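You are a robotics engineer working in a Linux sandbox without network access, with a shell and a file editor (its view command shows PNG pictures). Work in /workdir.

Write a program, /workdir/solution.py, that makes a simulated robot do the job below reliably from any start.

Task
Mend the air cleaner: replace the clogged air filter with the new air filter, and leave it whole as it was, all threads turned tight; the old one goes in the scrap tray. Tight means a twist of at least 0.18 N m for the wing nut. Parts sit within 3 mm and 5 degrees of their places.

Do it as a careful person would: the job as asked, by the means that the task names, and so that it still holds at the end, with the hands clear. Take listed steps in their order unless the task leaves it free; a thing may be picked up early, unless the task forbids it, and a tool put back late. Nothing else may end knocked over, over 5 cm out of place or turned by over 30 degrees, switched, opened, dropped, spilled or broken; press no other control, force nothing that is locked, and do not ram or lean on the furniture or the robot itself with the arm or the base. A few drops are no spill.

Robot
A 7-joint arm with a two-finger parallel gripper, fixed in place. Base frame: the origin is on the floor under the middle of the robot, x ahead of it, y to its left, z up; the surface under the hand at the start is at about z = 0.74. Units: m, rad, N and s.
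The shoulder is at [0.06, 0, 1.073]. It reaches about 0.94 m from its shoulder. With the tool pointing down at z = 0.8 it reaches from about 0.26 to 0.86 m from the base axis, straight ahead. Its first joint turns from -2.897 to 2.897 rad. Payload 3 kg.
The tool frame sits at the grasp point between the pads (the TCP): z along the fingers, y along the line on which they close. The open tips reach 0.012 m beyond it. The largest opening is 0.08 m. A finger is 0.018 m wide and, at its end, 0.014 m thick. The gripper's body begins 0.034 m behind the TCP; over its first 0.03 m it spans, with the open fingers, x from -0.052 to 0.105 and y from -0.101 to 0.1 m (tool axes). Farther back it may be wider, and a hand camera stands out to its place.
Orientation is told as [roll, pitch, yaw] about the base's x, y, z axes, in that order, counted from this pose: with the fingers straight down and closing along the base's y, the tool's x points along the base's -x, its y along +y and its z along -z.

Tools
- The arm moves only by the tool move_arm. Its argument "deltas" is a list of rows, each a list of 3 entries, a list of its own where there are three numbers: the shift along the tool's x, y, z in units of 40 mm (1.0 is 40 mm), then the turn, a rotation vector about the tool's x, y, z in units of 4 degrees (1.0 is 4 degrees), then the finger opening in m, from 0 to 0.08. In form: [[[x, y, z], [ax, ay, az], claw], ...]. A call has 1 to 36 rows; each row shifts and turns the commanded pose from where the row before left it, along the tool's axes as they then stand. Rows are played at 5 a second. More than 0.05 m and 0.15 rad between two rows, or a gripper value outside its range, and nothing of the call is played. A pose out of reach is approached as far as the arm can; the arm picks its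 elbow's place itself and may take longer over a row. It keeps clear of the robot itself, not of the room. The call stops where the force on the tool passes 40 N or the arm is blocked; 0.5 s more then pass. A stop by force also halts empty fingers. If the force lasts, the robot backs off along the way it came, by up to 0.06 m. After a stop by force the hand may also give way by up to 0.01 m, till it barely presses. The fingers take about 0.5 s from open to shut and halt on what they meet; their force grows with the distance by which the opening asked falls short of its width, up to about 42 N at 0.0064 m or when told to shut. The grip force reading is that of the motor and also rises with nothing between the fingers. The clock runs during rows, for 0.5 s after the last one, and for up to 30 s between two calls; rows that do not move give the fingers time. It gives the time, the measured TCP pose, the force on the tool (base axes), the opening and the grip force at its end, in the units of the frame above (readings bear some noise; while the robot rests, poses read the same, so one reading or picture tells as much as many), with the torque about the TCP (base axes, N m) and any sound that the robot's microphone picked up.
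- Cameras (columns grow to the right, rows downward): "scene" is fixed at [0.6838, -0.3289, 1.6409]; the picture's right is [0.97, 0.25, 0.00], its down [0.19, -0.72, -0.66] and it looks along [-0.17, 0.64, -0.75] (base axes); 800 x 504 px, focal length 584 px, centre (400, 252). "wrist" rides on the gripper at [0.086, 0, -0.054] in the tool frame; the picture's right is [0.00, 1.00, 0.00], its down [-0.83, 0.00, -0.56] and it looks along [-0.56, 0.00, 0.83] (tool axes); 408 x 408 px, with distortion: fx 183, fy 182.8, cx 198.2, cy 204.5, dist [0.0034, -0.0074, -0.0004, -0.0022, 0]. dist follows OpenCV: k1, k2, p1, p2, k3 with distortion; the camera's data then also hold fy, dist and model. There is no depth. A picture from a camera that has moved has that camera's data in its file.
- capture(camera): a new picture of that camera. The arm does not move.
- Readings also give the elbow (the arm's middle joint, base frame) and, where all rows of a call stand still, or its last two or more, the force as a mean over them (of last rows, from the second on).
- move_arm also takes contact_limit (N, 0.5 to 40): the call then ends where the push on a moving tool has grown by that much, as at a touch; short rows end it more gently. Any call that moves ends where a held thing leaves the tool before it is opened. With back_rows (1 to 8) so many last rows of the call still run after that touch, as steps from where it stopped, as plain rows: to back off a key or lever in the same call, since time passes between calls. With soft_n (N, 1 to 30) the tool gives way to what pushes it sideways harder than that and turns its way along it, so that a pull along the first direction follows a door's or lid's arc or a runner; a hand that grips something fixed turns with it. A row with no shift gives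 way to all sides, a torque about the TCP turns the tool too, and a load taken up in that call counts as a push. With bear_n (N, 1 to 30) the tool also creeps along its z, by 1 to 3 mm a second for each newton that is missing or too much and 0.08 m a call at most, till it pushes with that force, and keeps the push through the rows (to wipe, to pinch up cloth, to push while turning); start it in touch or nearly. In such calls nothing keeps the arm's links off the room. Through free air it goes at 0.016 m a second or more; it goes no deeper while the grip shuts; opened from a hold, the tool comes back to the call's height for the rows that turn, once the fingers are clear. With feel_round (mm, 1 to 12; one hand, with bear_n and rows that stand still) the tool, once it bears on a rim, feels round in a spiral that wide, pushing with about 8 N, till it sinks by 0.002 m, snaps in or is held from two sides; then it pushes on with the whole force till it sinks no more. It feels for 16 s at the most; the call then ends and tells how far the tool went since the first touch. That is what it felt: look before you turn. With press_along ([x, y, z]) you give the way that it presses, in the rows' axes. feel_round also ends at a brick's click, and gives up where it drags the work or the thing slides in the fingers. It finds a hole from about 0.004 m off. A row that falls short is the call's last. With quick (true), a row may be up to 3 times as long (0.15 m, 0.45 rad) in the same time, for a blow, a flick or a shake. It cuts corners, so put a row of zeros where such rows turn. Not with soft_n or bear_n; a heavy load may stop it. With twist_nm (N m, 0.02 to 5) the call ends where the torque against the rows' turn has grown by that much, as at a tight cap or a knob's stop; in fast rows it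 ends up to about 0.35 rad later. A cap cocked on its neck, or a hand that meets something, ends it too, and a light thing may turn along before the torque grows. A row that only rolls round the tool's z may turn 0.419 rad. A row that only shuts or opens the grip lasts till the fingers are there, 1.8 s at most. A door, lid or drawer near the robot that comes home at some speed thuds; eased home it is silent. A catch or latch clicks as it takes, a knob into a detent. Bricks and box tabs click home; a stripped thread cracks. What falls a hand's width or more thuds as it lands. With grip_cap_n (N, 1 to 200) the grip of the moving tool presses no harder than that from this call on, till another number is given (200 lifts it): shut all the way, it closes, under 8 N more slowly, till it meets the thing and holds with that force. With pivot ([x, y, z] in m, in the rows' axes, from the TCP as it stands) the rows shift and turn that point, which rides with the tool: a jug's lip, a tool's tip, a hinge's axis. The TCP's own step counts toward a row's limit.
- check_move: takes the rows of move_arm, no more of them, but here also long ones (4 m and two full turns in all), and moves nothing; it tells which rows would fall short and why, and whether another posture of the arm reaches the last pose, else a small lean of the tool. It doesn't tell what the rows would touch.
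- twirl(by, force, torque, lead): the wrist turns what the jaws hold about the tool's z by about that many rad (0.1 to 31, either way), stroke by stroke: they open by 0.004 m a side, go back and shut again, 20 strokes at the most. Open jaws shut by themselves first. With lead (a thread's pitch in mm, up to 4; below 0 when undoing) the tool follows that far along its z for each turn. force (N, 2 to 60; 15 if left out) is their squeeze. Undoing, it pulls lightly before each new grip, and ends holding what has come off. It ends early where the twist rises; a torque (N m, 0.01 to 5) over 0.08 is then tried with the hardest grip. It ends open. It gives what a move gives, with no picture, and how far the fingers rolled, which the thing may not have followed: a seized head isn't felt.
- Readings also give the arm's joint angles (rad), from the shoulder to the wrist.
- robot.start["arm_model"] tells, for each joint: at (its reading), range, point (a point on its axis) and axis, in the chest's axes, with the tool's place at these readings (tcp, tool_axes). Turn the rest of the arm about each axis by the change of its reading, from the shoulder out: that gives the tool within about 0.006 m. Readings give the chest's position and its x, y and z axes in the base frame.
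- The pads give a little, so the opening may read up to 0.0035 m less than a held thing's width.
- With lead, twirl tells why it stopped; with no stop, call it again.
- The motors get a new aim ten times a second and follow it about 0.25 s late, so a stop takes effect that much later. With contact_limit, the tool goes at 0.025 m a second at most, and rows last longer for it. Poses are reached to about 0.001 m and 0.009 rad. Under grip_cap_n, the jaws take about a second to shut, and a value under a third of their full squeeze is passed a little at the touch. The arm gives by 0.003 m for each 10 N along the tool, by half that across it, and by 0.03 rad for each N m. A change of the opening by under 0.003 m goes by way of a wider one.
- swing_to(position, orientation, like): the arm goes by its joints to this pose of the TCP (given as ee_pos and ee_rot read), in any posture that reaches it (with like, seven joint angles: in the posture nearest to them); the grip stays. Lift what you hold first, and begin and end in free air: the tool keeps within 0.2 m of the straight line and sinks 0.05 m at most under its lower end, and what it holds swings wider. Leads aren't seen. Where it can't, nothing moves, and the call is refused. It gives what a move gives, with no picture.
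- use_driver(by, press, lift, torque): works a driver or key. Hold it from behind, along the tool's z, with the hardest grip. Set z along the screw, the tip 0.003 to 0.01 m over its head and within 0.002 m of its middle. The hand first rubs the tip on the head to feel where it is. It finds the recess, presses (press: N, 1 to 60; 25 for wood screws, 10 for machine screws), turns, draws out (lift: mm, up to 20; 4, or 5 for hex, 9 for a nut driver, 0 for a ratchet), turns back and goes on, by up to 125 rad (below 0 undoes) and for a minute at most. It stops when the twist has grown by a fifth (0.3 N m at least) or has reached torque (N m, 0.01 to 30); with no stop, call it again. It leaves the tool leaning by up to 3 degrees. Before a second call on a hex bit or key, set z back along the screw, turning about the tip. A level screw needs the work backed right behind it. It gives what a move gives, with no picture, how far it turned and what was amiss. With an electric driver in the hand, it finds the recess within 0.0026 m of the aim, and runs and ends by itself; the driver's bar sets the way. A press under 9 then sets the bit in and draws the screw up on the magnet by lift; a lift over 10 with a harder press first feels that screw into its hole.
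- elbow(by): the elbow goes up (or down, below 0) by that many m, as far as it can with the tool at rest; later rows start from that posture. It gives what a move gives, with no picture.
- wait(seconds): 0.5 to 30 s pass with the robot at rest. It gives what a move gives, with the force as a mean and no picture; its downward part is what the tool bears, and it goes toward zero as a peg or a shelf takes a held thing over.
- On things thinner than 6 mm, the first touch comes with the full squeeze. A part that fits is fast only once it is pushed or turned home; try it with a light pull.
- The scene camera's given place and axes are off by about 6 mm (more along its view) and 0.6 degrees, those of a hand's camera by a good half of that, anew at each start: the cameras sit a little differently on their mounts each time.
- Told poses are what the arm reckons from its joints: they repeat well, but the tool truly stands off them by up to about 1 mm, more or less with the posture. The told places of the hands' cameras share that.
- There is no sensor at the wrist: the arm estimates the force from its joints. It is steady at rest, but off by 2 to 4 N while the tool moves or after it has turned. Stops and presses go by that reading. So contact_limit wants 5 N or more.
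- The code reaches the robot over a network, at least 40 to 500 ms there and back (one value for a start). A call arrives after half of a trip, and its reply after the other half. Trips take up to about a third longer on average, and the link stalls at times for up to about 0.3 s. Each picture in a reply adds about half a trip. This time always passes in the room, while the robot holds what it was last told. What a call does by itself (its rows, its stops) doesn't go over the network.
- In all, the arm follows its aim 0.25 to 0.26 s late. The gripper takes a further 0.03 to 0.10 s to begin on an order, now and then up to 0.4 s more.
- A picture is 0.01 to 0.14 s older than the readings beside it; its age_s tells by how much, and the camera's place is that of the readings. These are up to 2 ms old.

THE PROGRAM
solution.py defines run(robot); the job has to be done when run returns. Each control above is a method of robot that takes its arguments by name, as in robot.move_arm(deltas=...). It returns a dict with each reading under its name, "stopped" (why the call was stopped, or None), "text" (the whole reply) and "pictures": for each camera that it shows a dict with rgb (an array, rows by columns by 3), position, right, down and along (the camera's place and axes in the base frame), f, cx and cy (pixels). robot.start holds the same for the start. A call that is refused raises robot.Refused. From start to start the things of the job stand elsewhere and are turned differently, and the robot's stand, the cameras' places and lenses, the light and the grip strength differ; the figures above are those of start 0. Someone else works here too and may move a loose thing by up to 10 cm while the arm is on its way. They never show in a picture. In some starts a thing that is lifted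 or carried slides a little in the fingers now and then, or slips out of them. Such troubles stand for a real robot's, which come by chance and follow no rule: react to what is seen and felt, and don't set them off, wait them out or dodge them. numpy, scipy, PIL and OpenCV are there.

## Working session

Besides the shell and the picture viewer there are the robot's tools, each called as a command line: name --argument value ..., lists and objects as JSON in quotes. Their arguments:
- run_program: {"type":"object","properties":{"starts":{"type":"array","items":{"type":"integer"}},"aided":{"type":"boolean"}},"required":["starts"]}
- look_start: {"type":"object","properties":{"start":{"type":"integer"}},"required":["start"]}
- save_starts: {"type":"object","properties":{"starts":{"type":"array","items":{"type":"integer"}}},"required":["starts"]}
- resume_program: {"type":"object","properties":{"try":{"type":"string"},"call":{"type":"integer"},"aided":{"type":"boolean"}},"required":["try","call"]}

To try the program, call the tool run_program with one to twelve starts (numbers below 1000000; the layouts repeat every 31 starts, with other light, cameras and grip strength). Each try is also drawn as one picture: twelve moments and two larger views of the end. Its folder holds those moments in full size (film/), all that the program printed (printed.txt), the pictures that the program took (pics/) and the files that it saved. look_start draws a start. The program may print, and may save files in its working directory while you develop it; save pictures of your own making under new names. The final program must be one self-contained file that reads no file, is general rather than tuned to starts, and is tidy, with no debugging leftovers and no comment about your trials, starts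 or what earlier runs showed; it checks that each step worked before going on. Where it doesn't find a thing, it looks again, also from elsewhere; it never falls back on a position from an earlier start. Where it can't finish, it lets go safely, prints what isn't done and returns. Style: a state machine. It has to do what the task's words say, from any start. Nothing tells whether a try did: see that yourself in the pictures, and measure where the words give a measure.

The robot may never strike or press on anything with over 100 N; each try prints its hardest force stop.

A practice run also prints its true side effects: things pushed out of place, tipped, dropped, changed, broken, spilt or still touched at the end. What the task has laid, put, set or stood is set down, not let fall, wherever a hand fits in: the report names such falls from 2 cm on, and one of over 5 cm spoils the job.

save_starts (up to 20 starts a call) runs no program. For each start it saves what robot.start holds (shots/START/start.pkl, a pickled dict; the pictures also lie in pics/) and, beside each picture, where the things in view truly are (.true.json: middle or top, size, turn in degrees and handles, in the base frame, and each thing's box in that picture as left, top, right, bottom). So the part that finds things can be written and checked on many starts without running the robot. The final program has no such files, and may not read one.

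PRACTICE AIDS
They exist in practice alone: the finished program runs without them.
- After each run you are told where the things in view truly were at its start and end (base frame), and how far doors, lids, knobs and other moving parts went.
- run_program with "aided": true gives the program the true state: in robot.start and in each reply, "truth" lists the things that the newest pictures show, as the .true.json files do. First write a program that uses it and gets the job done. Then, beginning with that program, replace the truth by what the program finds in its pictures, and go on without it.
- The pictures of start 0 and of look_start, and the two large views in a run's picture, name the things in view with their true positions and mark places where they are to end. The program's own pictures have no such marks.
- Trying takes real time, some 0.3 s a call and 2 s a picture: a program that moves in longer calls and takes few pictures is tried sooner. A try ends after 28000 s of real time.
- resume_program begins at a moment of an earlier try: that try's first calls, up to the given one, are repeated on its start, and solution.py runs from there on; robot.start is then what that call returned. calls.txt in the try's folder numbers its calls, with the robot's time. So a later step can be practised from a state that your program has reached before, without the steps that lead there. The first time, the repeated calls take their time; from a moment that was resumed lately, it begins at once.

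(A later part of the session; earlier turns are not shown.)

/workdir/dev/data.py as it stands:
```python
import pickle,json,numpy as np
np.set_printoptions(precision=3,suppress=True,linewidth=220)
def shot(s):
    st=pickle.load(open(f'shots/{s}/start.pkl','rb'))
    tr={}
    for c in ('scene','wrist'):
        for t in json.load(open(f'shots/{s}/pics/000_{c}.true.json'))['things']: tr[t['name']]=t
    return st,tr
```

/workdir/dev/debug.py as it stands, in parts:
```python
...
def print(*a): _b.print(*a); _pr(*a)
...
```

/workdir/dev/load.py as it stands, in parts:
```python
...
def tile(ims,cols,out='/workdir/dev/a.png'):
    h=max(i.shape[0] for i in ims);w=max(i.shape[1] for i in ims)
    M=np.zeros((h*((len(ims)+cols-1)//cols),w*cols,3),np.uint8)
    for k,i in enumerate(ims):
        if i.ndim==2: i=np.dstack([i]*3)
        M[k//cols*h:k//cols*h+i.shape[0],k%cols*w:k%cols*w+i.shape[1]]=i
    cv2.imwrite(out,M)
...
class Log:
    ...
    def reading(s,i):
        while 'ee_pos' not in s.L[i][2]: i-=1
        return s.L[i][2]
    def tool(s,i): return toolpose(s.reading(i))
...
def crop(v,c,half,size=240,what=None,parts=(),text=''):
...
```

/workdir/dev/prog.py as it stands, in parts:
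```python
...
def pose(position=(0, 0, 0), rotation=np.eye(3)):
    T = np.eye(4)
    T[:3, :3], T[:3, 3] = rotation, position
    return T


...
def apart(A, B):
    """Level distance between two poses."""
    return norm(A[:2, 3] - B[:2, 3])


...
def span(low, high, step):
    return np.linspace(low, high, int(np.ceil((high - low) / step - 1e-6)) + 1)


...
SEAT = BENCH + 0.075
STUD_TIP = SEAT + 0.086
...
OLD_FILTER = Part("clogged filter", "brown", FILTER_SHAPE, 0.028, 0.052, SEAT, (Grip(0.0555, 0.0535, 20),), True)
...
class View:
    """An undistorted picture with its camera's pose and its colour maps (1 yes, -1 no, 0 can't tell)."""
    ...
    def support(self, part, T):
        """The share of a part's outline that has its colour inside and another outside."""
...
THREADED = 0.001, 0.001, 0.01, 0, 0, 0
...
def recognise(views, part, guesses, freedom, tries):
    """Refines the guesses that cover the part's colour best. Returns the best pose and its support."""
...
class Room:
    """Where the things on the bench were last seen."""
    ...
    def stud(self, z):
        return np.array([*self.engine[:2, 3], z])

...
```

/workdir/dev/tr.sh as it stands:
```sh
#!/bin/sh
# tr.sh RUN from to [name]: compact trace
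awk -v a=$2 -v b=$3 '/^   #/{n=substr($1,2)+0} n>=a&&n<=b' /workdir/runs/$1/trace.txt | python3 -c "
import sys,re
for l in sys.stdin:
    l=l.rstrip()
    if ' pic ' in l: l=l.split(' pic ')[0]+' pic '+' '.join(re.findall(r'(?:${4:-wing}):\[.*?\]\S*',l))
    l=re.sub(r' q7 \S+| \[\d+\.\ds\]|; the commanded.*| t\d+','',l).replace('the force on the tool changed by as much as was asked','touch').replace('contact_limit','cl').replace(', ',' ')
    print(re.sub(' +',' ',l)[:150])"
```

```bash
cd /workdir; python dev/ev.py 024_start{11,12,13,14,15,16,17,18,19,22,24,25}; grep -n 'While' runs/024_start17/trace.txt | head -3; dev/tr.sh 024_start17 172 222 wing
```

```text
== 024_start11
   #96 nut HELD [-1.  0.  4.] t0; #102 nut [0.542 0.149 0.75 ] t0; #116 cover HELD [ 1. -1. 36.] t0; #123 cover [0.485 0.347 0.778] t0; #135 old HELD [-0.  0. 28.] t0; #142 old [0.816 0.113 0.77 ] t0; #153 new HELD [ 0.  1. 28.] t0; #159 new [0.612 0.276 0.841] t0; #168 cover HELD [ 1.  0. 35.] t0; #175 cover [0.611 0.278 0.854] t0; #209 nut [0.612 0.276 0.907] t0; #270 nut [0.612 0.276 0.902] t0;
== 024_start12
   #98 nut HELD [-1. -0.  5.] t0; #104 nut [-0.003  0.588  0.75 ] t0; #114 cover HELD [ 1. -0. 36.] t0; #121 cover [0.259 0.489 0.778] t0; #133 old HELD [ 0.  0. 29.] t0; #140 old [0.397 0.655 0.77 ] t0; #151 new HELD [ 1. -1. 27.] t0; #159 new [0.136 0.628 0.841] t0; #170 cover HELD [-0. -1. 36.] t0; #176 cover [0.137 0.629 0.854] t0; #205 nut [0.137 0.628 0.907] t0; #261 nut [0.137 0.628 0.902] t0;
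== 024_start13
   #104 nut HELD [ 0. -0.  6.] t0; #110 nut [0.327 0.389 0.75 ] t0; #120 cover HELD [ 1. -1. 34.] t1; #127 cover [0.207 0.409 0.778] t0; #139 old HELD [ 0. -0. 28.] t0; #146 old [0.547 0.557 0.77 ] t0; #157 new HELD [ 1. -1. 27.] t0; #163 new [0.288 0.529 0.841] t0; #172 cover HELD [ 2. -0. 35.] t0; #179 cover [0.287 0.529 0.854] t0; #206 nut [0.287 0.528 0.907] t0; #268 nut [0.287 0.528 0.902] t0;
== 024_start14
   #98 nut HELD [ 2. -1.  6.] t0; #104 nut [0.228 0.437 0.75 ] t0; #114 cover HELD [ 0. -1. 35.] t0; #121 cover [0.107 0.457 0.778] t0; 
  #131 !! [0.1873, 0.5775, 0.9604] w0.0147 stopped in row 7: the held thing left the too
   #146 old HELD [-1. -0. 30.] t1; #153 old [0.447 0.605 0.77 ] t0; #165 new HELD [ 1. -1. 27.] t1; #171 new [0.187 0.578 0.841] t0; 
  #179 !! [0.105, 0.4576, 0.8649] w0.0 stopped in row 3: the held thing left the too
   #184 cover [0.101 0.456 0.778] t0; #193 cover HELD [-0.  0. 34.] t0; #200 cover [0.187 0.577 0.854] t0; 
  #218 !! [0.1943, 0.5727, 0.9367] w0.0 stopped in row 4: the held thing left the too
   #225 nut [0.187 0.578 0.908] t0; #308 nut [0.187 0.578 0.902] t0;
== 024_start15
   #99 nut HELD [-1. -1.  6.] t0; #105 nut [0.47  0.221 0.75 ] t0; #115 cover HELD [ 1. -0. 35.] t0; #122 cover [0.385 0.334 0.778] t0; #134 old HELD [-0.  1. 30.] t0; #141 old [0.744 0.185 0.77 ] t0; #147 new [0.464 0.553 0.766] t0; #161 new HELD [-0. -0. 27.] t0; #169 new [0.54  0.348 0.841] t0; #178 cover HELD [-0. -1. 36.] t0; #185 cover [0.541 0.347 0.854] t0; #211 nut [0.541 0.347 0.907] t0; #270 nut [0.541 0.347 0.902] t0;
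== 024_start16
   #99 nut HELD [-1.  0.  6.] t0; #105 nut [0.047 0.49  0.75 ] t0; #115 cover HELD [ 1. -0. 35.] t0; #122 cover [0.286 0.408 0.778] t0; #134 old HELD [-1.  1. 29.] t0; #141 old [0.445 0.556 0.77 ] t0; #152 new HELD [ 0.  1. 27.] t0; #158 new [0.187 0.527 0.841] t0; #167 cover HELD [ 1.  0. 35.] t0; #173 cover [0.186 0.528 0.854] t0; #201 nut [0.187 0.528 0.907] t0; #265 nut [0.187 0.528 0.902] t0;
== 024_start17
   #98 nut HELD [-2. -0.  5.] t0; #104 nut [0.54  0.222 0.75 ] t0; #114 cover HELD [ 1. -0. 35.] t0; #121 cover [0.484 0.419 0.778] t0; #133 old HELD [-1. -0. 29.] t1; #140 old [0.814 0.183 0.77 ] t0; #151 new HELD [ 1.  0. 28.] t0; #157 new [0.611 0.348 0.841] t0; #166 cover HELD [ 0.  0. 36.] t1; #176 cover [0.612 0.348 0.854] t0; 
  #193 !! [0.6116, 0.3475, 0.9268] w0.0 stopped in row 3: the force on the tool passe
   #200 nut [0.612 0.347 0.908] t0;
== 024_start18
   #96 nut HELD [-0. -0.  5.] t0; #102 nut [0.148 0.388 0.75 ] t0; #112 cover HELD [-0.  1. 35.] t0; #119 cover [0.287 0.407 0.778] t0; #131 old HELD [-1.  0. 28.] t0; #137 old [0.447 0.555 0.77 ] t0; #148 new HELD [-1.  0. 27.] t0; #155 new [0.187 0.528 0.841] t0; #164 cover HELD [ 0. -0. 36.] t0; #170 cover [0.187 0.527 0.854] t0; #199 nut [0.187 0.528 0.907] t0; #261 nut [0.187 0.528 0.902] t0;
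== 024_start19
   #97 nut HELD [-2.  0.  4.] t0; #103 nut [0.178 0.437 0.75 ] t0; #114 cover HELD [ 0.  0. 35.] t0; #121 cover [0.299 0.439 0.778] t0; #157 old HELD [ 2.  2. 27.] t9; #164 old [0.395 0.606 0.77 ] t0; #176 new HELD [-1.  0. 27.] t0; #182 new [0.137 0.577 0.841] t0; #191 cover HELD [-1. -0. 36.] t0; #199 cover [0.137 0.578 0.854] t0; #230 nut [0.137 0.578 0.907] t0; #291 nut [0.137 0.578 0.902] t0;
== 024_start22
   #102 nut HELD [ 1. -0.  4.] t0; #108 nut [0.277 0.489 0.75 ] t0; #122 cover HELD [ 1. -1. 35.] t0; #129 cover [0.157 0.508 0.778] t0; #142 old HELD [-2. -0. 28.] t0; #149 old [0.495 0.657 0.77 ] t0; #164 new HELD [ 0.  0. 27.] t1; #172 new [0.238 0.628 0.841] t0; #181 cover HELD [ 1.  0. 36.] t0; #187 cover [0.236 0.629 0.854] t0; #216 nut [0.237 0.628 0.907] t0; #278 nut [0.237 0.628 0.902] t0;
== 024_start24
   #102 nut HELD [-1. -1.  6.] t1; #108 nut [0.116 0.549 0.75 ] t0; #122 cover HELD [ 0. -2. 36.] t0; #129 cover [0.036 0.648 0.778] t0; #141 old HELD [-1. -2. 30.] t0; #148 old [0.495 0.655 0.77 ] t0; #160 new HELD [-0. -1. 28.] t0; #167 new [0.236 0.628 0.841] t0; #176 cover HELD [ 1. -1. 35.] t0; #186 cover [0.236 0.629 0.854] t0; #220 nut [0.237 0.628 0.907] t0; #286 nut [0.237 0.628 0.902] t0;
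== 024_start25
   #103 nut HELD [1. 0. 8.] t0; #110 nut [0.539 0.078 0.75 ] t0; #120 cover HELD [ 1. -0. 34.] t0; #127 cover [0.485 0.277 0.778] t0; #139 old HELD [-1.  1. 29.] t1; #146 old [0.816 0.04  0.77 ] t0; #158 new HELD [-1.  1. 29.] t0; #166 new [0.612 0.205 0.841] t0; #175 cover HELD [-1.  0. 35.] t0; #182 cover [0.612 0.205 0.854] t0; #210 nut [0.612 0.206 0.907] t0; #273 nut [0.612 0.206 0.902] t0;
282:While trying to start the wing nut on its thread: the wing nut doesn't go down the stud.
299:While trying to start the wing nut on its thread: the fingers have not closed on the wing nut.
311:While trying to start the wing nut on its thread: the fingers have not closed on the wing nut.
 #172 r3 {'cl': 5.5} [0.6126 0.3492 0.8894] [0.003 0.026 0.794] F [-0.6 0.9 0.1] Mz 0.01 w 0.0452 stopped in row 3: touch
 lower(<[0.6125 0.3491 0.8885] yaw -134.5 tilt 178.6>) -> 0.0009 
 #173 r1 [0.6126 0.3493 0.8894] [0.003 0.026 0.794] F [0.0 0.7 -0.1] Mz -0.03 w 0.0616
 #174 r3 [0.6125 0.3488 0.9295] [0.004 0.024 0.794] F [-0.1 -0.1 -1.8] Mz -0.23 w 0.0616
 fit_cover() -> State.FIT_COVER =========
 #175 r5 [0.6526 0.3902 0.9839] [-0.003 0.0 0.796] F [-0.1 0.5 -1.9] Mz -0.24 w 0.0616
 #176 pic wing:[0.54 0.222 0.75]y46.0t0
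 recognise (<[0.6118 0.3496 0.8154] yaw 0.0 tilt 0.0> 1.0000)
 find_fitted(cover) -> <[0.6118 0.3496 0.8154] yaw 0.0 tilt 0.0> 
 examine(cover [0.6108 0.3476 0.8544]) -> <[0.6118 0.3496 0.8154] yaw 0.0 tilt 0.0> 
 fit_cover() -> State.START_NUT =========
 #177 r9 [0.5821 0.2659 0.8809] [-0.004 0.0 0.794] F [0.1 1.2 -0.7] Mz 0.03 w 0.0616
 #178 pic wing:[0.54 0.222 0.75]y46.0t0
 sightings(wing nut) -> ((<[0.5394 0.223 0.74 ] yaw 46.1 tilt 0.0> 1.0000) (<[0.6657 0.3538 0.7468] yaw 22.5 tilt 90.0> 0.4756) (<[0.568 0.3127 0.74 ]
 examine(wing nut [0.5398 0.2226 0.7505]) -> <[0.5394 0.223 0.74 ] yaw 46.1 tilt 0.0> 
 choose(<generator object Hand.grasps at 0x7f3616a20ca0> wing nut) -> (<[0.5394 0.223 0.755 ] yaw -133.9 tilt 180.0> Grip(width=0.0125 height=0.015 sq
 #179 r6 [0.5398 0.2239 0.7849] [0.007 0.0 0.805] F [-2.0 -0.5 0.0] Mz 0.01 w 0.0284
 #180 pic wing:[0.54 0.222 0.75]y46.0t0
 follow <[0.5394 0.223 0.74 ] yaw 46.1 tilt 0.0> (<[0.5414 0.2227 0.74 ] yaw 48.1 tilt 0.0> 0.9212)
 #181 r1 [0.5397 0.2226 0.785] [-0.002 0.0 0.805] F [-1.1 2.3 0.2] Mz 0.02 w 0.0284
 #182 r8 {'cl': 5.5} [0.5389 0.223 0.7557] [-0.002 0.002 0.805] F [1.7 -1.8 -1.1] Mz 0.09 w 0.0284
 #183 r1 {'grip_cap_n': 200} [0.5389 0.223 0.7554] [-0.002 0.002 0.805] F [2.1 -2.0 -0.6] Mz 0.09 w 0.0124
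 #184 r2 [0.5386 0.2231 0.7753] [-0.002 0.0 0.805] F [2.1 -2.7 -2.7] Mz -0.19 w 0.0124
 lift(wing nut 0.0200) -> None <[-0.0004 0. 0.0154] yaw 180.0 tilt 179.9>
 #185 r18 [0.6125 0.3469 0.937] [-0.007 -0.006 2.365] F [2.4 -4.5 -1.1] Mz 0.06 w 0.012
 check_hold() -> True <[-0.0004 0. 0.0154] yaw 180.0 tilt 179.9>
 #186 r1 [0.6116 0.3477 0.9279] [-0.005 0.003 2.374] F [0.5 -2.5 0.9] Mz 0.18 w 0.012
 #187 r7 {'cl': 5.5} [0.6117 0.3473 0.9178] [0.001 0.0 2.372] F [1.7 -1.7 -0.4] Mz 0.05 w 0.012 stopped in row 5: touch
 #188 r4 {'cl': 5.5} [0.6117 0.3474 0.9178] [0.002 0.001 2.367] F [0.4 -0.6 -0.2] Mz -0.02 w 0.012 stopped in row 3: touch
 lower(<[0.6116 0.348 0.9134] yaw -44.4 tilt 179.9>) -> 0.0044 
 #189 r2 {'bear_n': 6 'feel_round': 4} [0.6117 0.3473 0.9176] [-0.002 0.004 2.367] F [-1.5 1.4 -0.3] Mz 0.03 w 0.012 the tool went since the first tou
 #190 r4 {'cl': 5.5} [0.6117 0.3473 0.9176] [-0.002 0.004 2.367] F [-0.7 0.6 1.0] Mz -0.03 w 0.012 stopped in row 2: touch
 #191 r4 {'cl': 5.5} [0.6117 0.3473 0.9176] [-0.002 0.004 2.367] F [-0.3 -1.2 0.2] Mz 0.0 w 0.012 stopped in row 3: touch
 lower(<[0.6117 0.3473 0.9134] yaw -44.4 tilt 179.7>) -> 0.0042 
While trying to start the wing nut on its thread: the wing nut doesn't go down the stud.
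 #192 r0 {'seconds': 0.5} [0.6117 0.3473 0.9176] [-0.002 0.004 2.367] F [-0.5 -1.1 -0.3] Mz 0.0 w 0.012
 choose(<generator object Hand.placings at 0x7f3616a350e0> wing nut) -> (<[0.4975 0.2638 0.7554] yaw -134.4 tilt 179.9> Grip(width=0.0125 height=0.015
 #193 r15 [0.6116 0.3475 0.9268] [0.001 0.003 2.354] F [1.1 -3.3 1.8] Mz -0.22 w 0.0 stops so far: 1 the hardest at 40 N stopped in row 3: the force o
 #194 r36 {'cl': 5.5} [0.6116 0.3475 0.9267] [0.001 0.003 2.356] F [1.1 0.2 0.7] Mz -0.1 w 0.0 stops so far: 1 the hardest at 40 N stopped in row 2: t
 #195 r1 [0.6116 0.3475 0.9267] [0.001 0.003 2.356] F [-0.1 1.3 -0.5] Mz -0.11 w 0.028 stops so far: 1 the hardest at 40 N
 #196 r3 [0.6112 0.3474 0.967] [0.0 0.003 2.354] F [0.4 1.0 -0.8] Mz 0.04 w 0.028 stops so far: 1 the hardest at 40 N
 #197 r1 [0.6112 0.3474 0.967] [0.0 0.003 2.354] F [0.5 1.6 0.0] Mz 0.07 w 0.044 stops so far: 1 the hardest at 40 N
 #198 r1 [0.6112 0.3474 0.9805] [0.0 0.003 2.354] F [1.6 0.0 0.4] Mz 0.1 w 0.044 stops so far: 1 the hardest at 40 N
 #199 r14 [0.6535 0.3908 0.9716] [0.002 0.0 0.793] F [-0.7 1.4 -1.3] Mz -0.07 w 0.044 stops so far: 1 the hardest at 40 N
 #200 pic wing:[0.612 0.347 0.908]y131.0t0
 recognise (<[0.6086 0.346 0.9113] yaw 128.7 tilt 0.0> 0.7614)
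 find_fitted(wing nut) -> <[0.6114 0.3482 0.9113] yaw 128.7 tilt 0.0> 
 examine(wing nut [0.6114 0.3477 0.9218]) -> <[0.6114 0.3482 0.9113] yaw 128.7 tilt 0.0> 
 #201 r13 [0.611 0.348 0.9564] [0.0 0.002 2.248] F [-0.2 0.7 -0.2] Mz -0.02 w 0.05 stops so far: 1 the hardest at 40 N
 #202 r8 {'cl': 5.5} [0.6114 0.3486 0.9258] [0.0 0.001 2.246] F [2.2 -0.6 1.7] Mz 0.11 w 0.05 stops so far: 1 the hardest at 40 N
 #203 r1 {'grip_cap_n': 200} [0.6113 0.3487 0.9258] [0.0 0.001 2.246] F [2.5 -0.8 0.6] Mz 0.12 w 0.0028 stops so far: 1 the hardest at 40 N
While trying to start the wing nut on its thread: the fingers have not closed on the wing nut.
 #204 r0 {'seconds': 0.5} [0.6113 0.3487 0.9258] [0.0 0.001 2.246] F [2.3 -0.5 0.7] Mz 0.11 w 0.0028 stops so far: 1 the hardest at 40 N
 #205 r1 [0.6113 0.3486 0.9258] [0.0 0.001 2.246] F [2.3 -1.4 0.2] Mz 0.14 w 0.0188 stops so far: 1 the hardest at 40 N
 #206 r3 [0.6113 0.3482 0.9811] [0.0 0.001 2.246] F [0.7 0.0 -0.3] Mz 0.21 w 0.0188 stops so far: 1 the hardest at 40 N
 #207 r13 [0.6534 0.3915 0.972] [0.004 0.003 0.801] F [-1.6 1.3 0.9] Mz -0.05 w 0.0188 stops so far: 1 the hardest at 40 N
 #208 pic wing:[0.612 0.347 0.908]y126.0t0
 recognise (<[0.6087 0.346 0.9113] yaw 124.7 tilt 0.0> 0.7727)
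 find_fitted(wing nut) -> <[0.6114 0.3482 0.9113] yaw 124.7 tilt 0.0> 
 examine(wing nut [0.6114 0.3482 0.9218]) -> <[0.6114 0.3482 0.9113] yaw 124.7 tilt 0.0> 
 #209 r12 [0.6115 0.3474 0.9564] [-0.004 -0.002 2.18] F [1.4 -0.2 1.8] Mz 0.15 w 0.0496 stops so far: 1 the hardest at 40 N
 #210 r8 {'cl': 5.5} [0.6118 0.3479 0.9253] [-0.003 -0.001 2.178] F [0.3 -0.9 -0.3] Mz -0.09 w 0.0496 stops so far: 1 the hardest at 40 N
 #211 r1 {'grip_cap_n': 200} [0.6115 0.348 0.9253] [-0.003 0.003 2.178] F [-2.1 0.5 -0.3] Mz -0.08 w 0.0028 stops so far: 1 the hardest at 40 N
While trying to start the wing nut on its thread: the fingers have not closed on the wing nut.
 #212 r0 {'seconds': 0.5} [0.6115 0.348 0.9253] [-0.003 0.003 2.178] F [-2.5 1.1 -0.3] Mz -0.1 w 0.0028 stops so far: 1 the hardest at 40 N
 #213 r1 [0.6116 0.3478 0.9253] [-0.004 0.003 2.169] F [-0.9 -0.8 -0.2] Mz -0.04 w 0.0188 stops so far: 1 the hardest at 40 N
 #214 r3 [0.6116 0.3482 0.9809] [-0.004 0.003 2.169] F [-0.5 0.6 -2.2] Mz -0.21 w 0.0188 stops so far: 1 the hardest at 40 N
 #215 r12 [0.6538 0.391 0.9719] [0.003 0.005 0.801] F [-1.6 0.0 -2.7] Mz -0.19 w 0.0188 stops so far: 1 the hardest at 40 N
 #216 pic wing:[0.612 0.347 0.908]y124.0t0
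 recognise (<[0.6085 0.3463 0.9113] yaw 121.5 tilt 0.0> 0.7978)
 find_fitted(wing nut) -> <[0.6114 0.3482 0.9113] yaw 121.5 tilt 0.0> 
 examine(wing nut [0.6114 0.3482 0.9218]) -> <[0.6114 0.3482 0.9113] yaw 121.5 tilt 0.0> 
 #217 r12 [0.6109 0.3486 0.9563] [0.005 0.002 2.121] F [-0.5 0.4 -2.0] Mz -0.12 w 0.0496 stops so far: 1 the hardest at 40 N
 #218 r8 {'cl': 5.5} [0.6109 0.3484 0.9257] [-0.003 0.002 2.119] F [-0.2 0.2 1.4] Mz -0.07 w 0.0496 stops so far: 1 the hardest at 40 N
 #219 r1 {'grip_cap_n': 200} [0.6108 0.3484 0.9258] [-0.003 0.002 2.119] F [-0.9 -0.1 2.0] Mz -0.1 w 0.0028 stops so far: 1 the hardest at 40 N
While trying to start the wing nut on its thread: the fingers have not closed on the wing nut.
 #220 r0 {'seconds': 0.5} [0.6108 0.3484 0.9258] [-0.003 0.002 2.119] F [-1.0 0.0 1.8] Mz -0.08 w 0.0028 stops so far: 1 the hardest at 40 N
 #221 r1 [0.6109 0.3484 0.9258] [-0.003 0.002 2.119] F [-0.9 0.1 2.0] Mz -0.09 w 0.0188 stops so far: 1 the hardest at 40 N
 #222 r3 [0.6104 0.3481 0.9809] [-0.003 0.0 2.119] F [-1.3 -0.1 0.0] Mz 0.12 w 0.0188 stops so far: 1 the hardest at 40 N
```

```bash
cd /workdir; dev/tr.sh 024_start14 205 229 wing; grep '#189\|#193' runs/024_start17/trace.txt;  grep 'feel_round' runs/024*/trace.txt | cut -c1-400
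```

```text
 #205 r8 {'cl': 5.5} [0.229 0.4366 0.7555] [0.0 0.002 1.611] F [2.2 1.8 -0.4] Mz -0.06 w 0.0284
 #206 r1 {'grip_cap_n': 200} [0.2289 0.4367 0.7554] [0.0 0.002 1.606] F [2.3 2.0 0.9] Mz -0.16 w 0.0125
 #207 r2 [0.2285 0.4368 0.7751] [0.0 0.002 1.604] F [-0.2 0.3 -1.2] Mz -0.17 w 0.013
 lift(wing nut 0.0200) -> None <[-0.0003 0. 0.0154] yaw 180.0 tilt 179.9>
 #208 r18 [0.1876 0.5776 0.936] [-0.005 -0.002 -3.115] F [1.3 1.5 -0.1] Mz -0.08 w 0.012
 check_hold() -> True <[-0.0003 0. 0.0154] yaw 180.0 tilt 179.9>
 #209 r1 [0.1874 0.5775 0.9286] [-0.002 0.007 -3.119] F [0.3 2.0 -0.2] Mz -0.11 w 0.012
 #210 r1 [0.1878 0.5774 0.929] [-0.002 0.004 -3.119] F [0.5 1.7 0.1] Mz -0.16 w 0.012
 #211 r1 [0.1883 0.5785 0.928] [-0.002 0.004 -3.119] F [0.1 2.3 0.0] Mz -0.12 w 0.012
 #212 r7 {'cl': 5.5} [0.1876 0.5781 0.919] [0.006 0.002 -3.119] F [0.8 -0.6 1.3] Mz 0.03 w 0.012 stopped in row 5: touch
 #213 r4 {'cl': 5.5} [0.1876 0.5781 0.919] [0.006 0.0 -3.119] F [0.5 0.1 0.5] Mz 0.0 w 0.012 stopped in row 2: touch
 lower(<[0.1877 0.578 0.9134] yaw 1.3 tilt 179.9>) -> 0.0056 
 #214 r2 {'bear_n': 6 'feel_round': 4} [0.1876 0.578 0.9188] [0.0 0.0 -3.126] F [-0.3 -0.2 0.8] Mz -0.05 w 0.012 the tool went since the first touch: 
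 #215 r4 {'cl': 5.5} [0.1876 0.5781 0.9188] [0.0 0.0 -3.126] F [-0.5 0.5 0.3] Mz 0.02 w 0.012 stopped in row 2: touch
 #216 r4 {'cl': 5.5} [0.1876 0.578 0.9188] [0.0 0.0 -3.126] F [0.0 0.0 0.5] Mz 0.02 w 0.012 stopped in row 2: touch
 lower(<[0.1876 0.578 0.9134] yaw 0.9 tilt 180.0>) -> 0.0054 
While trying to start the wing nut on its thread: the wing nut doesn't go down the stud.
 #217 r0 {'seconds': 0.5} [0.1876 0.5781 0.9188] [0.0 0.0 -3.126] F [-0.2 0.0 0.0] Mz 0.01 w 0.012
 choose(<generator object Hand.placings at 0x7f00e69b4d50> wing nut) -> (<[0.2869 0.4573 0.7554] yaw -88.7 tilt 179.9> Grip(width=0.0125 height=0.015 
 #218 r15 [0.1943 0.5727 0.9367] [-0.002 0.0 3.053] F [1.2 -1.6 -1.8] Mz 0.06 w 0.0 stopped in row 4: the held thing left the tool
 #219 r36 {'cl': 5.5} [0.1935 0.5731 0.9314] [-0.002 0.0 3.055] F [-0.7 1.3 0.9] Mz -0.09 w 0.0 stopped in row 3: touch
 #220 r1 [0.1935 0.5731 0.9314] [-0.002 0.0 3.055] F [-0.1 1.9 -0.2] Mz -0.11 w 0.028
 #221 r3 [0.1938 0.5726 0.9714] [-0.002 0.0 3.055] F [-0.2 0.4 -0.6] Mz -0.1 w 0.028
 #222 r1 [0.1939 0.5727 0.9712] [-0.002 0.0 3.055] F [-0.5 0.1 -0.2] Mz -0.07 w 0.044
 #223 r1 [0.1935 0.5722 0.9808] [-0.002 0.0 3.055] F [-0.4 -0.8 -2.0] Mz 0.03 w 0.044
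 #224 r13 [0.1919 0.6335 0.9766] [0.002 -0.004 1.588] F [-0.9 -0.3 -1.2] Mz 0.06 w 0.044
 #225 pic wing:[0.187 0.578 0.908]y-177.0t0
 recognise (<[0.1876 0.5778 0.898 ] yaw 2.8 tilt 0.0> 0.8082)
 find_fitted(wing nut) -> <[0.1875 0.578 0.898 ] yaw 2.8 tilt 0.0> 
 examine(wing nut [0.1933 0.5731 0.9265]) -> <[0.1875 0.578 0.898 ] yaw 2.8 tilt 0.0> 
 #226 r14 [0.1869 0.577 0.9431] [0.007 -0.001 -3.087] F [-1.1 1.3 0.3] Mz -0.11 w 0.05
 #227 r8 {'cl': 5.5} [0.1873 0.5785 0.9128] [-0.002 0.0 -3.089] F [0.4 -1.1 -1.0] Mz 0.01 w 0.05
 #228 r1 {'grip_cap_n': 200} [0.1874 0.5781 0.9125] [0.0 0.0 -3.096] F [-0.2 -3.3 -1.0] Mz 0.04 w 0.0125
 #229 r16 {'bear_n': 4 'twist_nm': 0.4} [0.1864 0.5779 0.9122] [0.002 0.0 0.02] F [-1.7 -6.8 4.4] Mz 0.16 w 0.0125
   #189 t309 r2 {'bear_n': 6, 'feel_round': 4} [0.6117, 0.3473, 0.9176] [-0.002, 0.004, 2.367] F [-1.5, 1.4, -0.3] Mz 0.03 w 0.012 q7 -1.644 the tool went since the first touch: [0.0, 0.0, -0.0002] stopped in row 2: it sank and bears again, or is held from two sides; the commanded pose is now the measured one
   #193 t314 r15  [0.6116, 0.3475, 0.9268] [0.001, 0.003, 2.354] F [1.1, -3.3, 1.8] Mz -0.22 w 0.0 q7 -1.637 stops so far: 1, the hardest at 40 N stopped in row 3: the force on the tool passed its limit at 40 N (the readings are from after the stop); the commanded pose is now the measured one
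runs/024_start14/trace.txt:   #214 t346 r2 {'bear_n': 6, 'feel_round': 4} [0.1876, 0.578, 0.9188] [0.0, 0.0, -3.126] F [-0.3, -0.2, 0.8] Mz -0.05 w 0.012 q7 -1.337 the tool went since the first touch: [0.0, -0.0001, -0.0002] stopped in row 2: it sank and bears again, or is held from two sides; the commanded pose is now the measured one
runs/024_start17/trace.txt:   #171 t280 r2 {'bear_n': 6, 'feel_round': 4} [0.6125, 0.3491, 0.8894] [0.004, 0.024, 0.794] F [0.1, 0.0, 0.6] Mz 0.07 w 0.0452 q7 -0.15 the tool went since the first touch: [-0.0013, -0.0011, -0.0118] stopped in row 2: it sank and bears again, or is held from two sides; the commanded pose is now the measured one
runs/024_start17/trace.txt:   #189 t309 r2 {'bear_n': 6, 'feel_round': 4} [0.6117, 0.3473, 0.9176] [-0.002, 0.004, 2.367] F [-1.5, 1.4, -0.3] Mz 0.03 w 0.012 q7 -1.644 the tool went since the first touch: [0.0, 0.0, -0.0002] stopped in row 2: it sank and bears again, or is held from two sides; the commanded pose is now the measured one
runs/024_start24/trace.txt:   #181 t347 r2 {'bear_n': 6, 'feel_round': 4} [0.2355, 0.6298, 0.8892] [0.002, 0.021, 1.571] F [0.1, -0.1, -0.3] Mz 0.15 w 0.0452 q7 0.08 the tool went since the first touch: [0.0, -0.0016, -0.0118] stopped in row 2: it sank and bears again, or is held from two sides; the commanded pose is now the measured one
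```

```bash
cd /workdir; dev/tr.sh 024_start19 124 162 clogged | grep -v search
```

```text
 #124 r12 [0.1368 0.5073 1.0999] [-0.004 -0.002 1.597] F [0.3 1.0 1.1] Mz 0.17 w 0.0614
 #125 pic clogged:[0.137 0.578 0.841]y0.0t0
 sightings(new filter) -> ((<[0.0329 0.535 0.74 ] yaw 10.4 tilt 0.0> 0.9808)) 
 sightings(cover) -> ((<[0.2988 0.4402 0.74 ] yaw 7.7 tilt 0.0> 0.7333)) 
 #126 r9 [0.1348 0.6379 0.9713] [0.002 -0.002 1.597] F [-0.9 2.3 0.5] Mz 0.13 w 0.0614
 #127 pic clogged:[0.137 0.578 0.841]y0.0t0
 recognise (<[0.1371 0.5719 0.8287] yaw 0.0 tilt 0.0> 0.7092)
 find_fitted(clogged filter) -> <[0.1371 0.5719 0.8287] yaw 0.0 tilt 0.0> 
 examine(clogged filter [0.1369 0.5773 0.841 ]) -> <[0.1371 0.5719 0.8287] yaw 0.0 tilt 0.0> 
 #128 r5 [0.1378 0.5716 0.9121] [0.002 -0.002 1.597] F [-0.5 2.2 0.7] Mz 0.15 w 0.0713
 #129 r8 {'cl': 5.5} [0.1376 0.571 0.8824] [0.002 -0.002 1.597] F [1.0 -1.8 0.0] Mz 0.08 w 0.0713
 #130 r1 {'grip_cap_n': 20} [0.1371 0.5713 0.8824] [0.0 0.004 1.597] F [1.4 -1.8 -0.5] Mz -0.05 w 0.0056
While trying to put the clogged filter in the scrap tray: the fingers have not closed on the clogged filter.
 #131 r0 {'seconds': 0.5} [0.1371 0.5713 0.8824] [0.0 0.004 1.597] F [1.5 -2.0 -0.2] Mz -0.08 w 0.0056
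 #132 r1 [0.1371 0.5713 0.8824] [0.0 0.004 1.597] F [1.4 -2.4 -0.5] Mz -0.11 w 0.0214
 #133 r5 [0.1372 0.5708 0.9811] [0.0 0.004 1.597] F [-0.9 -0.9 -1.7] Mz -0.12 w 0.0214
 #134 r7 [0.1369 0.5069 1.0999] [0.002 -0.003 1.599] F [-0.9 -2.7 -3.0] Mz -0.18 w 0.0214
 #135 pic clogged:[0.137 0.578 0.841]y0.0t0
 sightings(new filter) -> ((<[0.0331 0.535 0.74 ] yaw 11.6 tilt 0.0> 0.9808)) 
 sightings(cover) -> ((<[0.2989 0.4402 0.74 ] yaw 6.1 tilt 0.0> 0.7111)) 
 #136 r9 [0.135 0.6316 0.9849] [0.0 -0.001 1.599] F [-0.5 -2.0 0.5] Mz -0.1 w 0.0214
 #137 pic clogged:[0.137 0.578 0.841]y0.0t0
 recognise (<[0.1374 0.5706 0.8318] yaw 0.0 tilt 0.0> 0.6484)
 find_fitted(clogged filter) -> <[0.1374 0.5706 0.8318] yaw 0.0 tilt 0.0> 
 examine(clogged filter [0.1371 0.5719 0.8547]) -> <[0.1374 0.5706 0.8318] yaw 0.0 tilt 0.0> 
 #138 r5 [0.1373 0.571 0.9156] [0.0 -0.001 1.599] F [-0.3 -1.4 -1.1] Mz -0.01 w 0.0709
 #139 r8 {'cl': 5.5} [0.1377 0.5709 0.8847] [0.002 -0.001 1.599] F [-0.8 1.0 1.1] Mz 0.08 w 0.0709
 #140 r1 {'grip_cap_n': 20} [0.1371 0.5707 0.8847] [0.0 -0.002 1.595] F [-4.2 0.2 1.7] Mz 0.03 w 0.0056
While trying to put the clogged filter in the scrap tray: the fingers have not closed on the clogged filter.
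 #141 r0 {'seconds': 0.5} [0.1371 0.5707 0.8847] [0.0 -0.002 1.595] F [-3.8 0.2 1.8] Mz -0.02 w 0.0056
 #142 r1 [0.1386 0.5708 0.8849] [0.0 -0.002 1.595] F [-1.1 1.2 0.7] Mz -0.05 w 0.0214
 #143 r5 [0.1377 0.5705 0.9809] [0.0 -0.004 1.595] F [-1.5 0.8 1.5] Mz -0.08 w 0.0214
 #144 r7 [0.137 0.5073 1.0995] [0.0 0.002 1.595] F [-0.1 0.6 1.3] Mz -0.06 w 0.0214
 #145 pic clogged:[0.137 0.578 0.841]y0.0t0
 sightings(new filter) -> ((<[0.033 0.5351 0.74 ] yaw 12.5 tilt 0.0> 0.8654)) 
 sightings(cover) -> ((<[0.2988 0.4404 0.74 ] yaw 5.2 tilt 0.0> 0.7111)) 
 #146 r9 [0.1361 0.6313 0.9874] [0.0 0.004 1.597] F [0.8 0.3 1.6] Mz 0.08 w 0.0214
 #147 pic clogged:[0.137 0.578 0.841]y0.0t0
 recognise (<[0.137 0.5702 0.8335] yaw 0.0 tilt 0.0> 0.6349)
 find_fitted(clogged filter) -> None 
 sightings(clogged filter) -> () 
 #148 r10 [0.1374 0.5701 0.9884] [-0.004 -0.005 0.595] F [-0.2 1.7 0.4] Mz -0.1 w 0.0214
 #149 pic clogged:[0.137 0.578 0.841]y0.0t0
 #150 r17 [0.1377 0.57 0.9876] [-0.002 0.0 2.599] F [1.0 0.2 -0.5] Mz 0.2 w 0.0214
 #151 pic clogged:[0.137 0.578 0.841]y0.0t0
 recognise (<[0.1362 0.5767 0.8661] yaw -114.1 tilt 177.2> 0.9472)
 sightings(clogged filter) -> () 
 find_tumbled(clogged filter (view view view) [0.1374 0.5706 0.8578]) -> <[0.1362 0.5767 0.8661] yaw -114.1 tilt 177.2> 
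 examine(clogged filter [0.1374 0.5706 0.8578]) -> <[0.1362 0.5767 0.8661] yaw -114.1 tilt 177.2> 
 choose(<generator object Hand.grasps at 0x7f9a74ec8ca0> clogged filter) -> (<[0.1362 0.5766 0.8676] yaw -104.1 tilt 170.6> Grip(width=0.0555 height=0
 #152 r15 [0.1353 0.577 0.8995] [-0.129 -0.096 1.328] F [2.0 0.8 0.4] Mz 0.09 w 0.0718
 #153 r8 {'cl': 5.5} [0.1359 0.577 0.8679] [-0.129 -0.096 1.326] F [-2.5 -1.8 1.7] Mz -0.05 w 0.0718
 #154 r1 {'grip_cap_n': 20} [0.136 0.5769 0.8679] [-0.129 -0.096 1.326] F [-2.3 -2.0 0.9] Mz -0.07 w 0.0547
 #155 r4 [0.1361 0.5768 0.9173] [-0.129 -0.096 1.326] F [-1.2 -0.3 -0.1] Mz -0.18 w 0.0547
 lift(clogged filter 0.0499) -> None <[0.0029 0. 0.0535] yaw 180.0 tilt 177.2>
 #156 r11 [0.3937 0.6838 0.9809] [-0.002 0.002 1.599] F [-0.6 0.4 1.0] Mz -0.02 w 0.0547
 #157 pic clogged:[0.392 0.682 0.954]y16.0t9
 choose(<generator object Hand.placings at 0x7f9a74edcd50> clogged filter) -> (<[0.3969 0.6061 0.7976] yaw -88.5 tilt 177.2> Grip(width=0.0555 height=
 #158 r8 [0.396 0.6059 0.8423] [-0.002 -0.049 1.592] F [-1.8 -0.3 -0.1] Mz 0.1 w 0.0547
 #159 r17 {'cl': 5.5} [0.3962 0.6069 0.7994] [-0.002 -0.049 1.6] F [-0.4 0.4 -0.9] Mz -0.26 w 0.0544 stopped in row 17: touch
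 #160 r3 {'cl': 5.5} [0.3975 0.6064 0.7988] [-0.001 -0.049 1.599] F [0.1 -1.1 0.5] Mz 0.03 w 0.0544 stopped in row 2: touch
 lower(<[0.3969 0.6061 0.7976] yaw -88.5 tilt 177.2>) -> 0.0012 
 #161 r1 [0.3974 0.6065 0.7988] [-0.002 -0.049 1.601] F [0.2 -1.0 0.0] Mz 0.02 w 0.0713
 #162 r3 [0.3969 0.6063 0.8384] [-0.002 -0.049 1.601] F [0.1 -1.0 0.1] Mz 0.05 w 0.0713
 scrap_old_filter() -> State.SCRAP_OLD_FILTER =========
```

```bash
cd /workdir/dev; export OMP_NUM_THREADS=1; cat > t12.py <<'E'
from load import *
import os
ims=[];out=[]
runs=sorted(d for d in os.listdir('../runs') if d[:3] in('010','012','024'))
D=[]
for r in runs:
    try: L=Log(r)
    except Exception as e: print(r,e); continue
    for i in L.wrist:
        tl=L.tool(i)
        if apart(tl,L.engine)<0.075 and 0.955<tl[2,3]<1.0 and L.reading(i)['grip_force']<5:
            D.append((r,i,L.L[i][2]['pictures']['wrist'],L.mount,tl,L.reading(i)['gripper_width'],L.engine,L.L[i][2]['truth']))
pickle.dump(D,open('studviews.pkl','wb')); print(len(D))
E
python t12.py; cat > t13.py <<'E'
from load import *
D=pickle.load(open('studviews.pkl','rb')); ims=[]
for r,i,p,m,tl,w,E,tr in D:
    t=[t for t in tr if t['name'].startswith('clogged') and t['centre'][2]>.83]
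    if not t: continue
    v=View(p,m,tl,w); R=Room(); R.engine=E
    T,s=recognise([v],OLD_FILTER,[pose(R.stud(z)) for z in span(SEAT, STUD_TIP - 0.01, 0.02)],THREADED,5)
    s0=v.support(OLD_FILTER,pose(R.stud(SEAT)))
    print(r,i,((T[:3,3]-R.stud(SEAT))*1000).round(1),round(s,2),round(s0,2))
    c=R.stud(.84)
    ims+=[crop(v,c,.065,200,text=f'{r} {i}'),crop(v,c,.065,200,'brown',[(OLD_FILTER,T)])]
tile(ims,8)
E
python t13.py
```

```text
172
010_start1 138 [-0.4 -0.6  1.7] 1.0 0.98
010_start10 140 [-0.5  0.4  2.2] 0.88 0.91
010_start2 143 [-0.8 -0.4  2.4] 0.97 0.95
010_start20 143 [-0.1 -1.3  2. ] 0.95 0.95
010_start21 137 [-0.9 -0.2  2.6] 1.0 1.0
010_start21 149 [ 0.3 -1.6 35.8] 0.94 0.19
010_start23 139 [-0.5  0.7  2. ] 0.97 0.95
010_start6 139 [-0.8 -0.2  2.3] 0.99 0.98
010_start8 136 [-0.6 -1.3  2.6] 0.97 0.97
010_start9 143 [-0.2 -0.6  1.2] 0.99 0.98
012_start10 125 [-0.5  0.1  2.2] 0.89 0.92
012_start21 129 [-0.8 -0.2  2.6] 1.0 1.0
012_start4 129 [-0.7 -0.2  1.5] 0.97 0.98
012_start5 126 [-0.2 -0.8  2. ] 0.99 0.97
024_start11 129 [-0.8 -0.3  2.1] 0.88 0.87
024_start12 127 [-0.6 -0.6  1.5] 1.0 0.98
024_start13 133 [-0.3 -0.7  1.6] 0.95 0.95
024_start14 127 [-0.  -0.8  1.4] 1.0 0.98
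024_start14 140 [-0.7 -0.2  1.8] 1.0 1.0
024_start15 128 [-0.5 -0.1  2.7] 1.0 1.0
024_start16 128 [-0.3 -0.8  1.2] 0.97 0.93
024_start17 127 [-0.8  0.2  2.1] 0.96 0.89
024_start18 125 [-0.6 -0.8  0.8] 1.0 0.99
024_start19 127 [ 0.2 -5.4 13.7] 0.71 0.91
024_start19 137 [ 0.4 -6.6 16.8] 0.65 0.9
024_start19 147 [ 0.1 -7.  18.5] 0.63 0.88
024_start19 149 [ 1.7  1.9 -6.4] 0.95 0.94
024_start19 151 [ 0.   0.7 -1.7] 0.96 0.98
024_start22 135 [-0.6 -1.2  2. ] 0.93 0.88
024_start24 135 [-0.1 -1.2  2.4] 0.98 0.94
024_start25 133 [-0.3  0.1  1.8] 1.0 1.0
```

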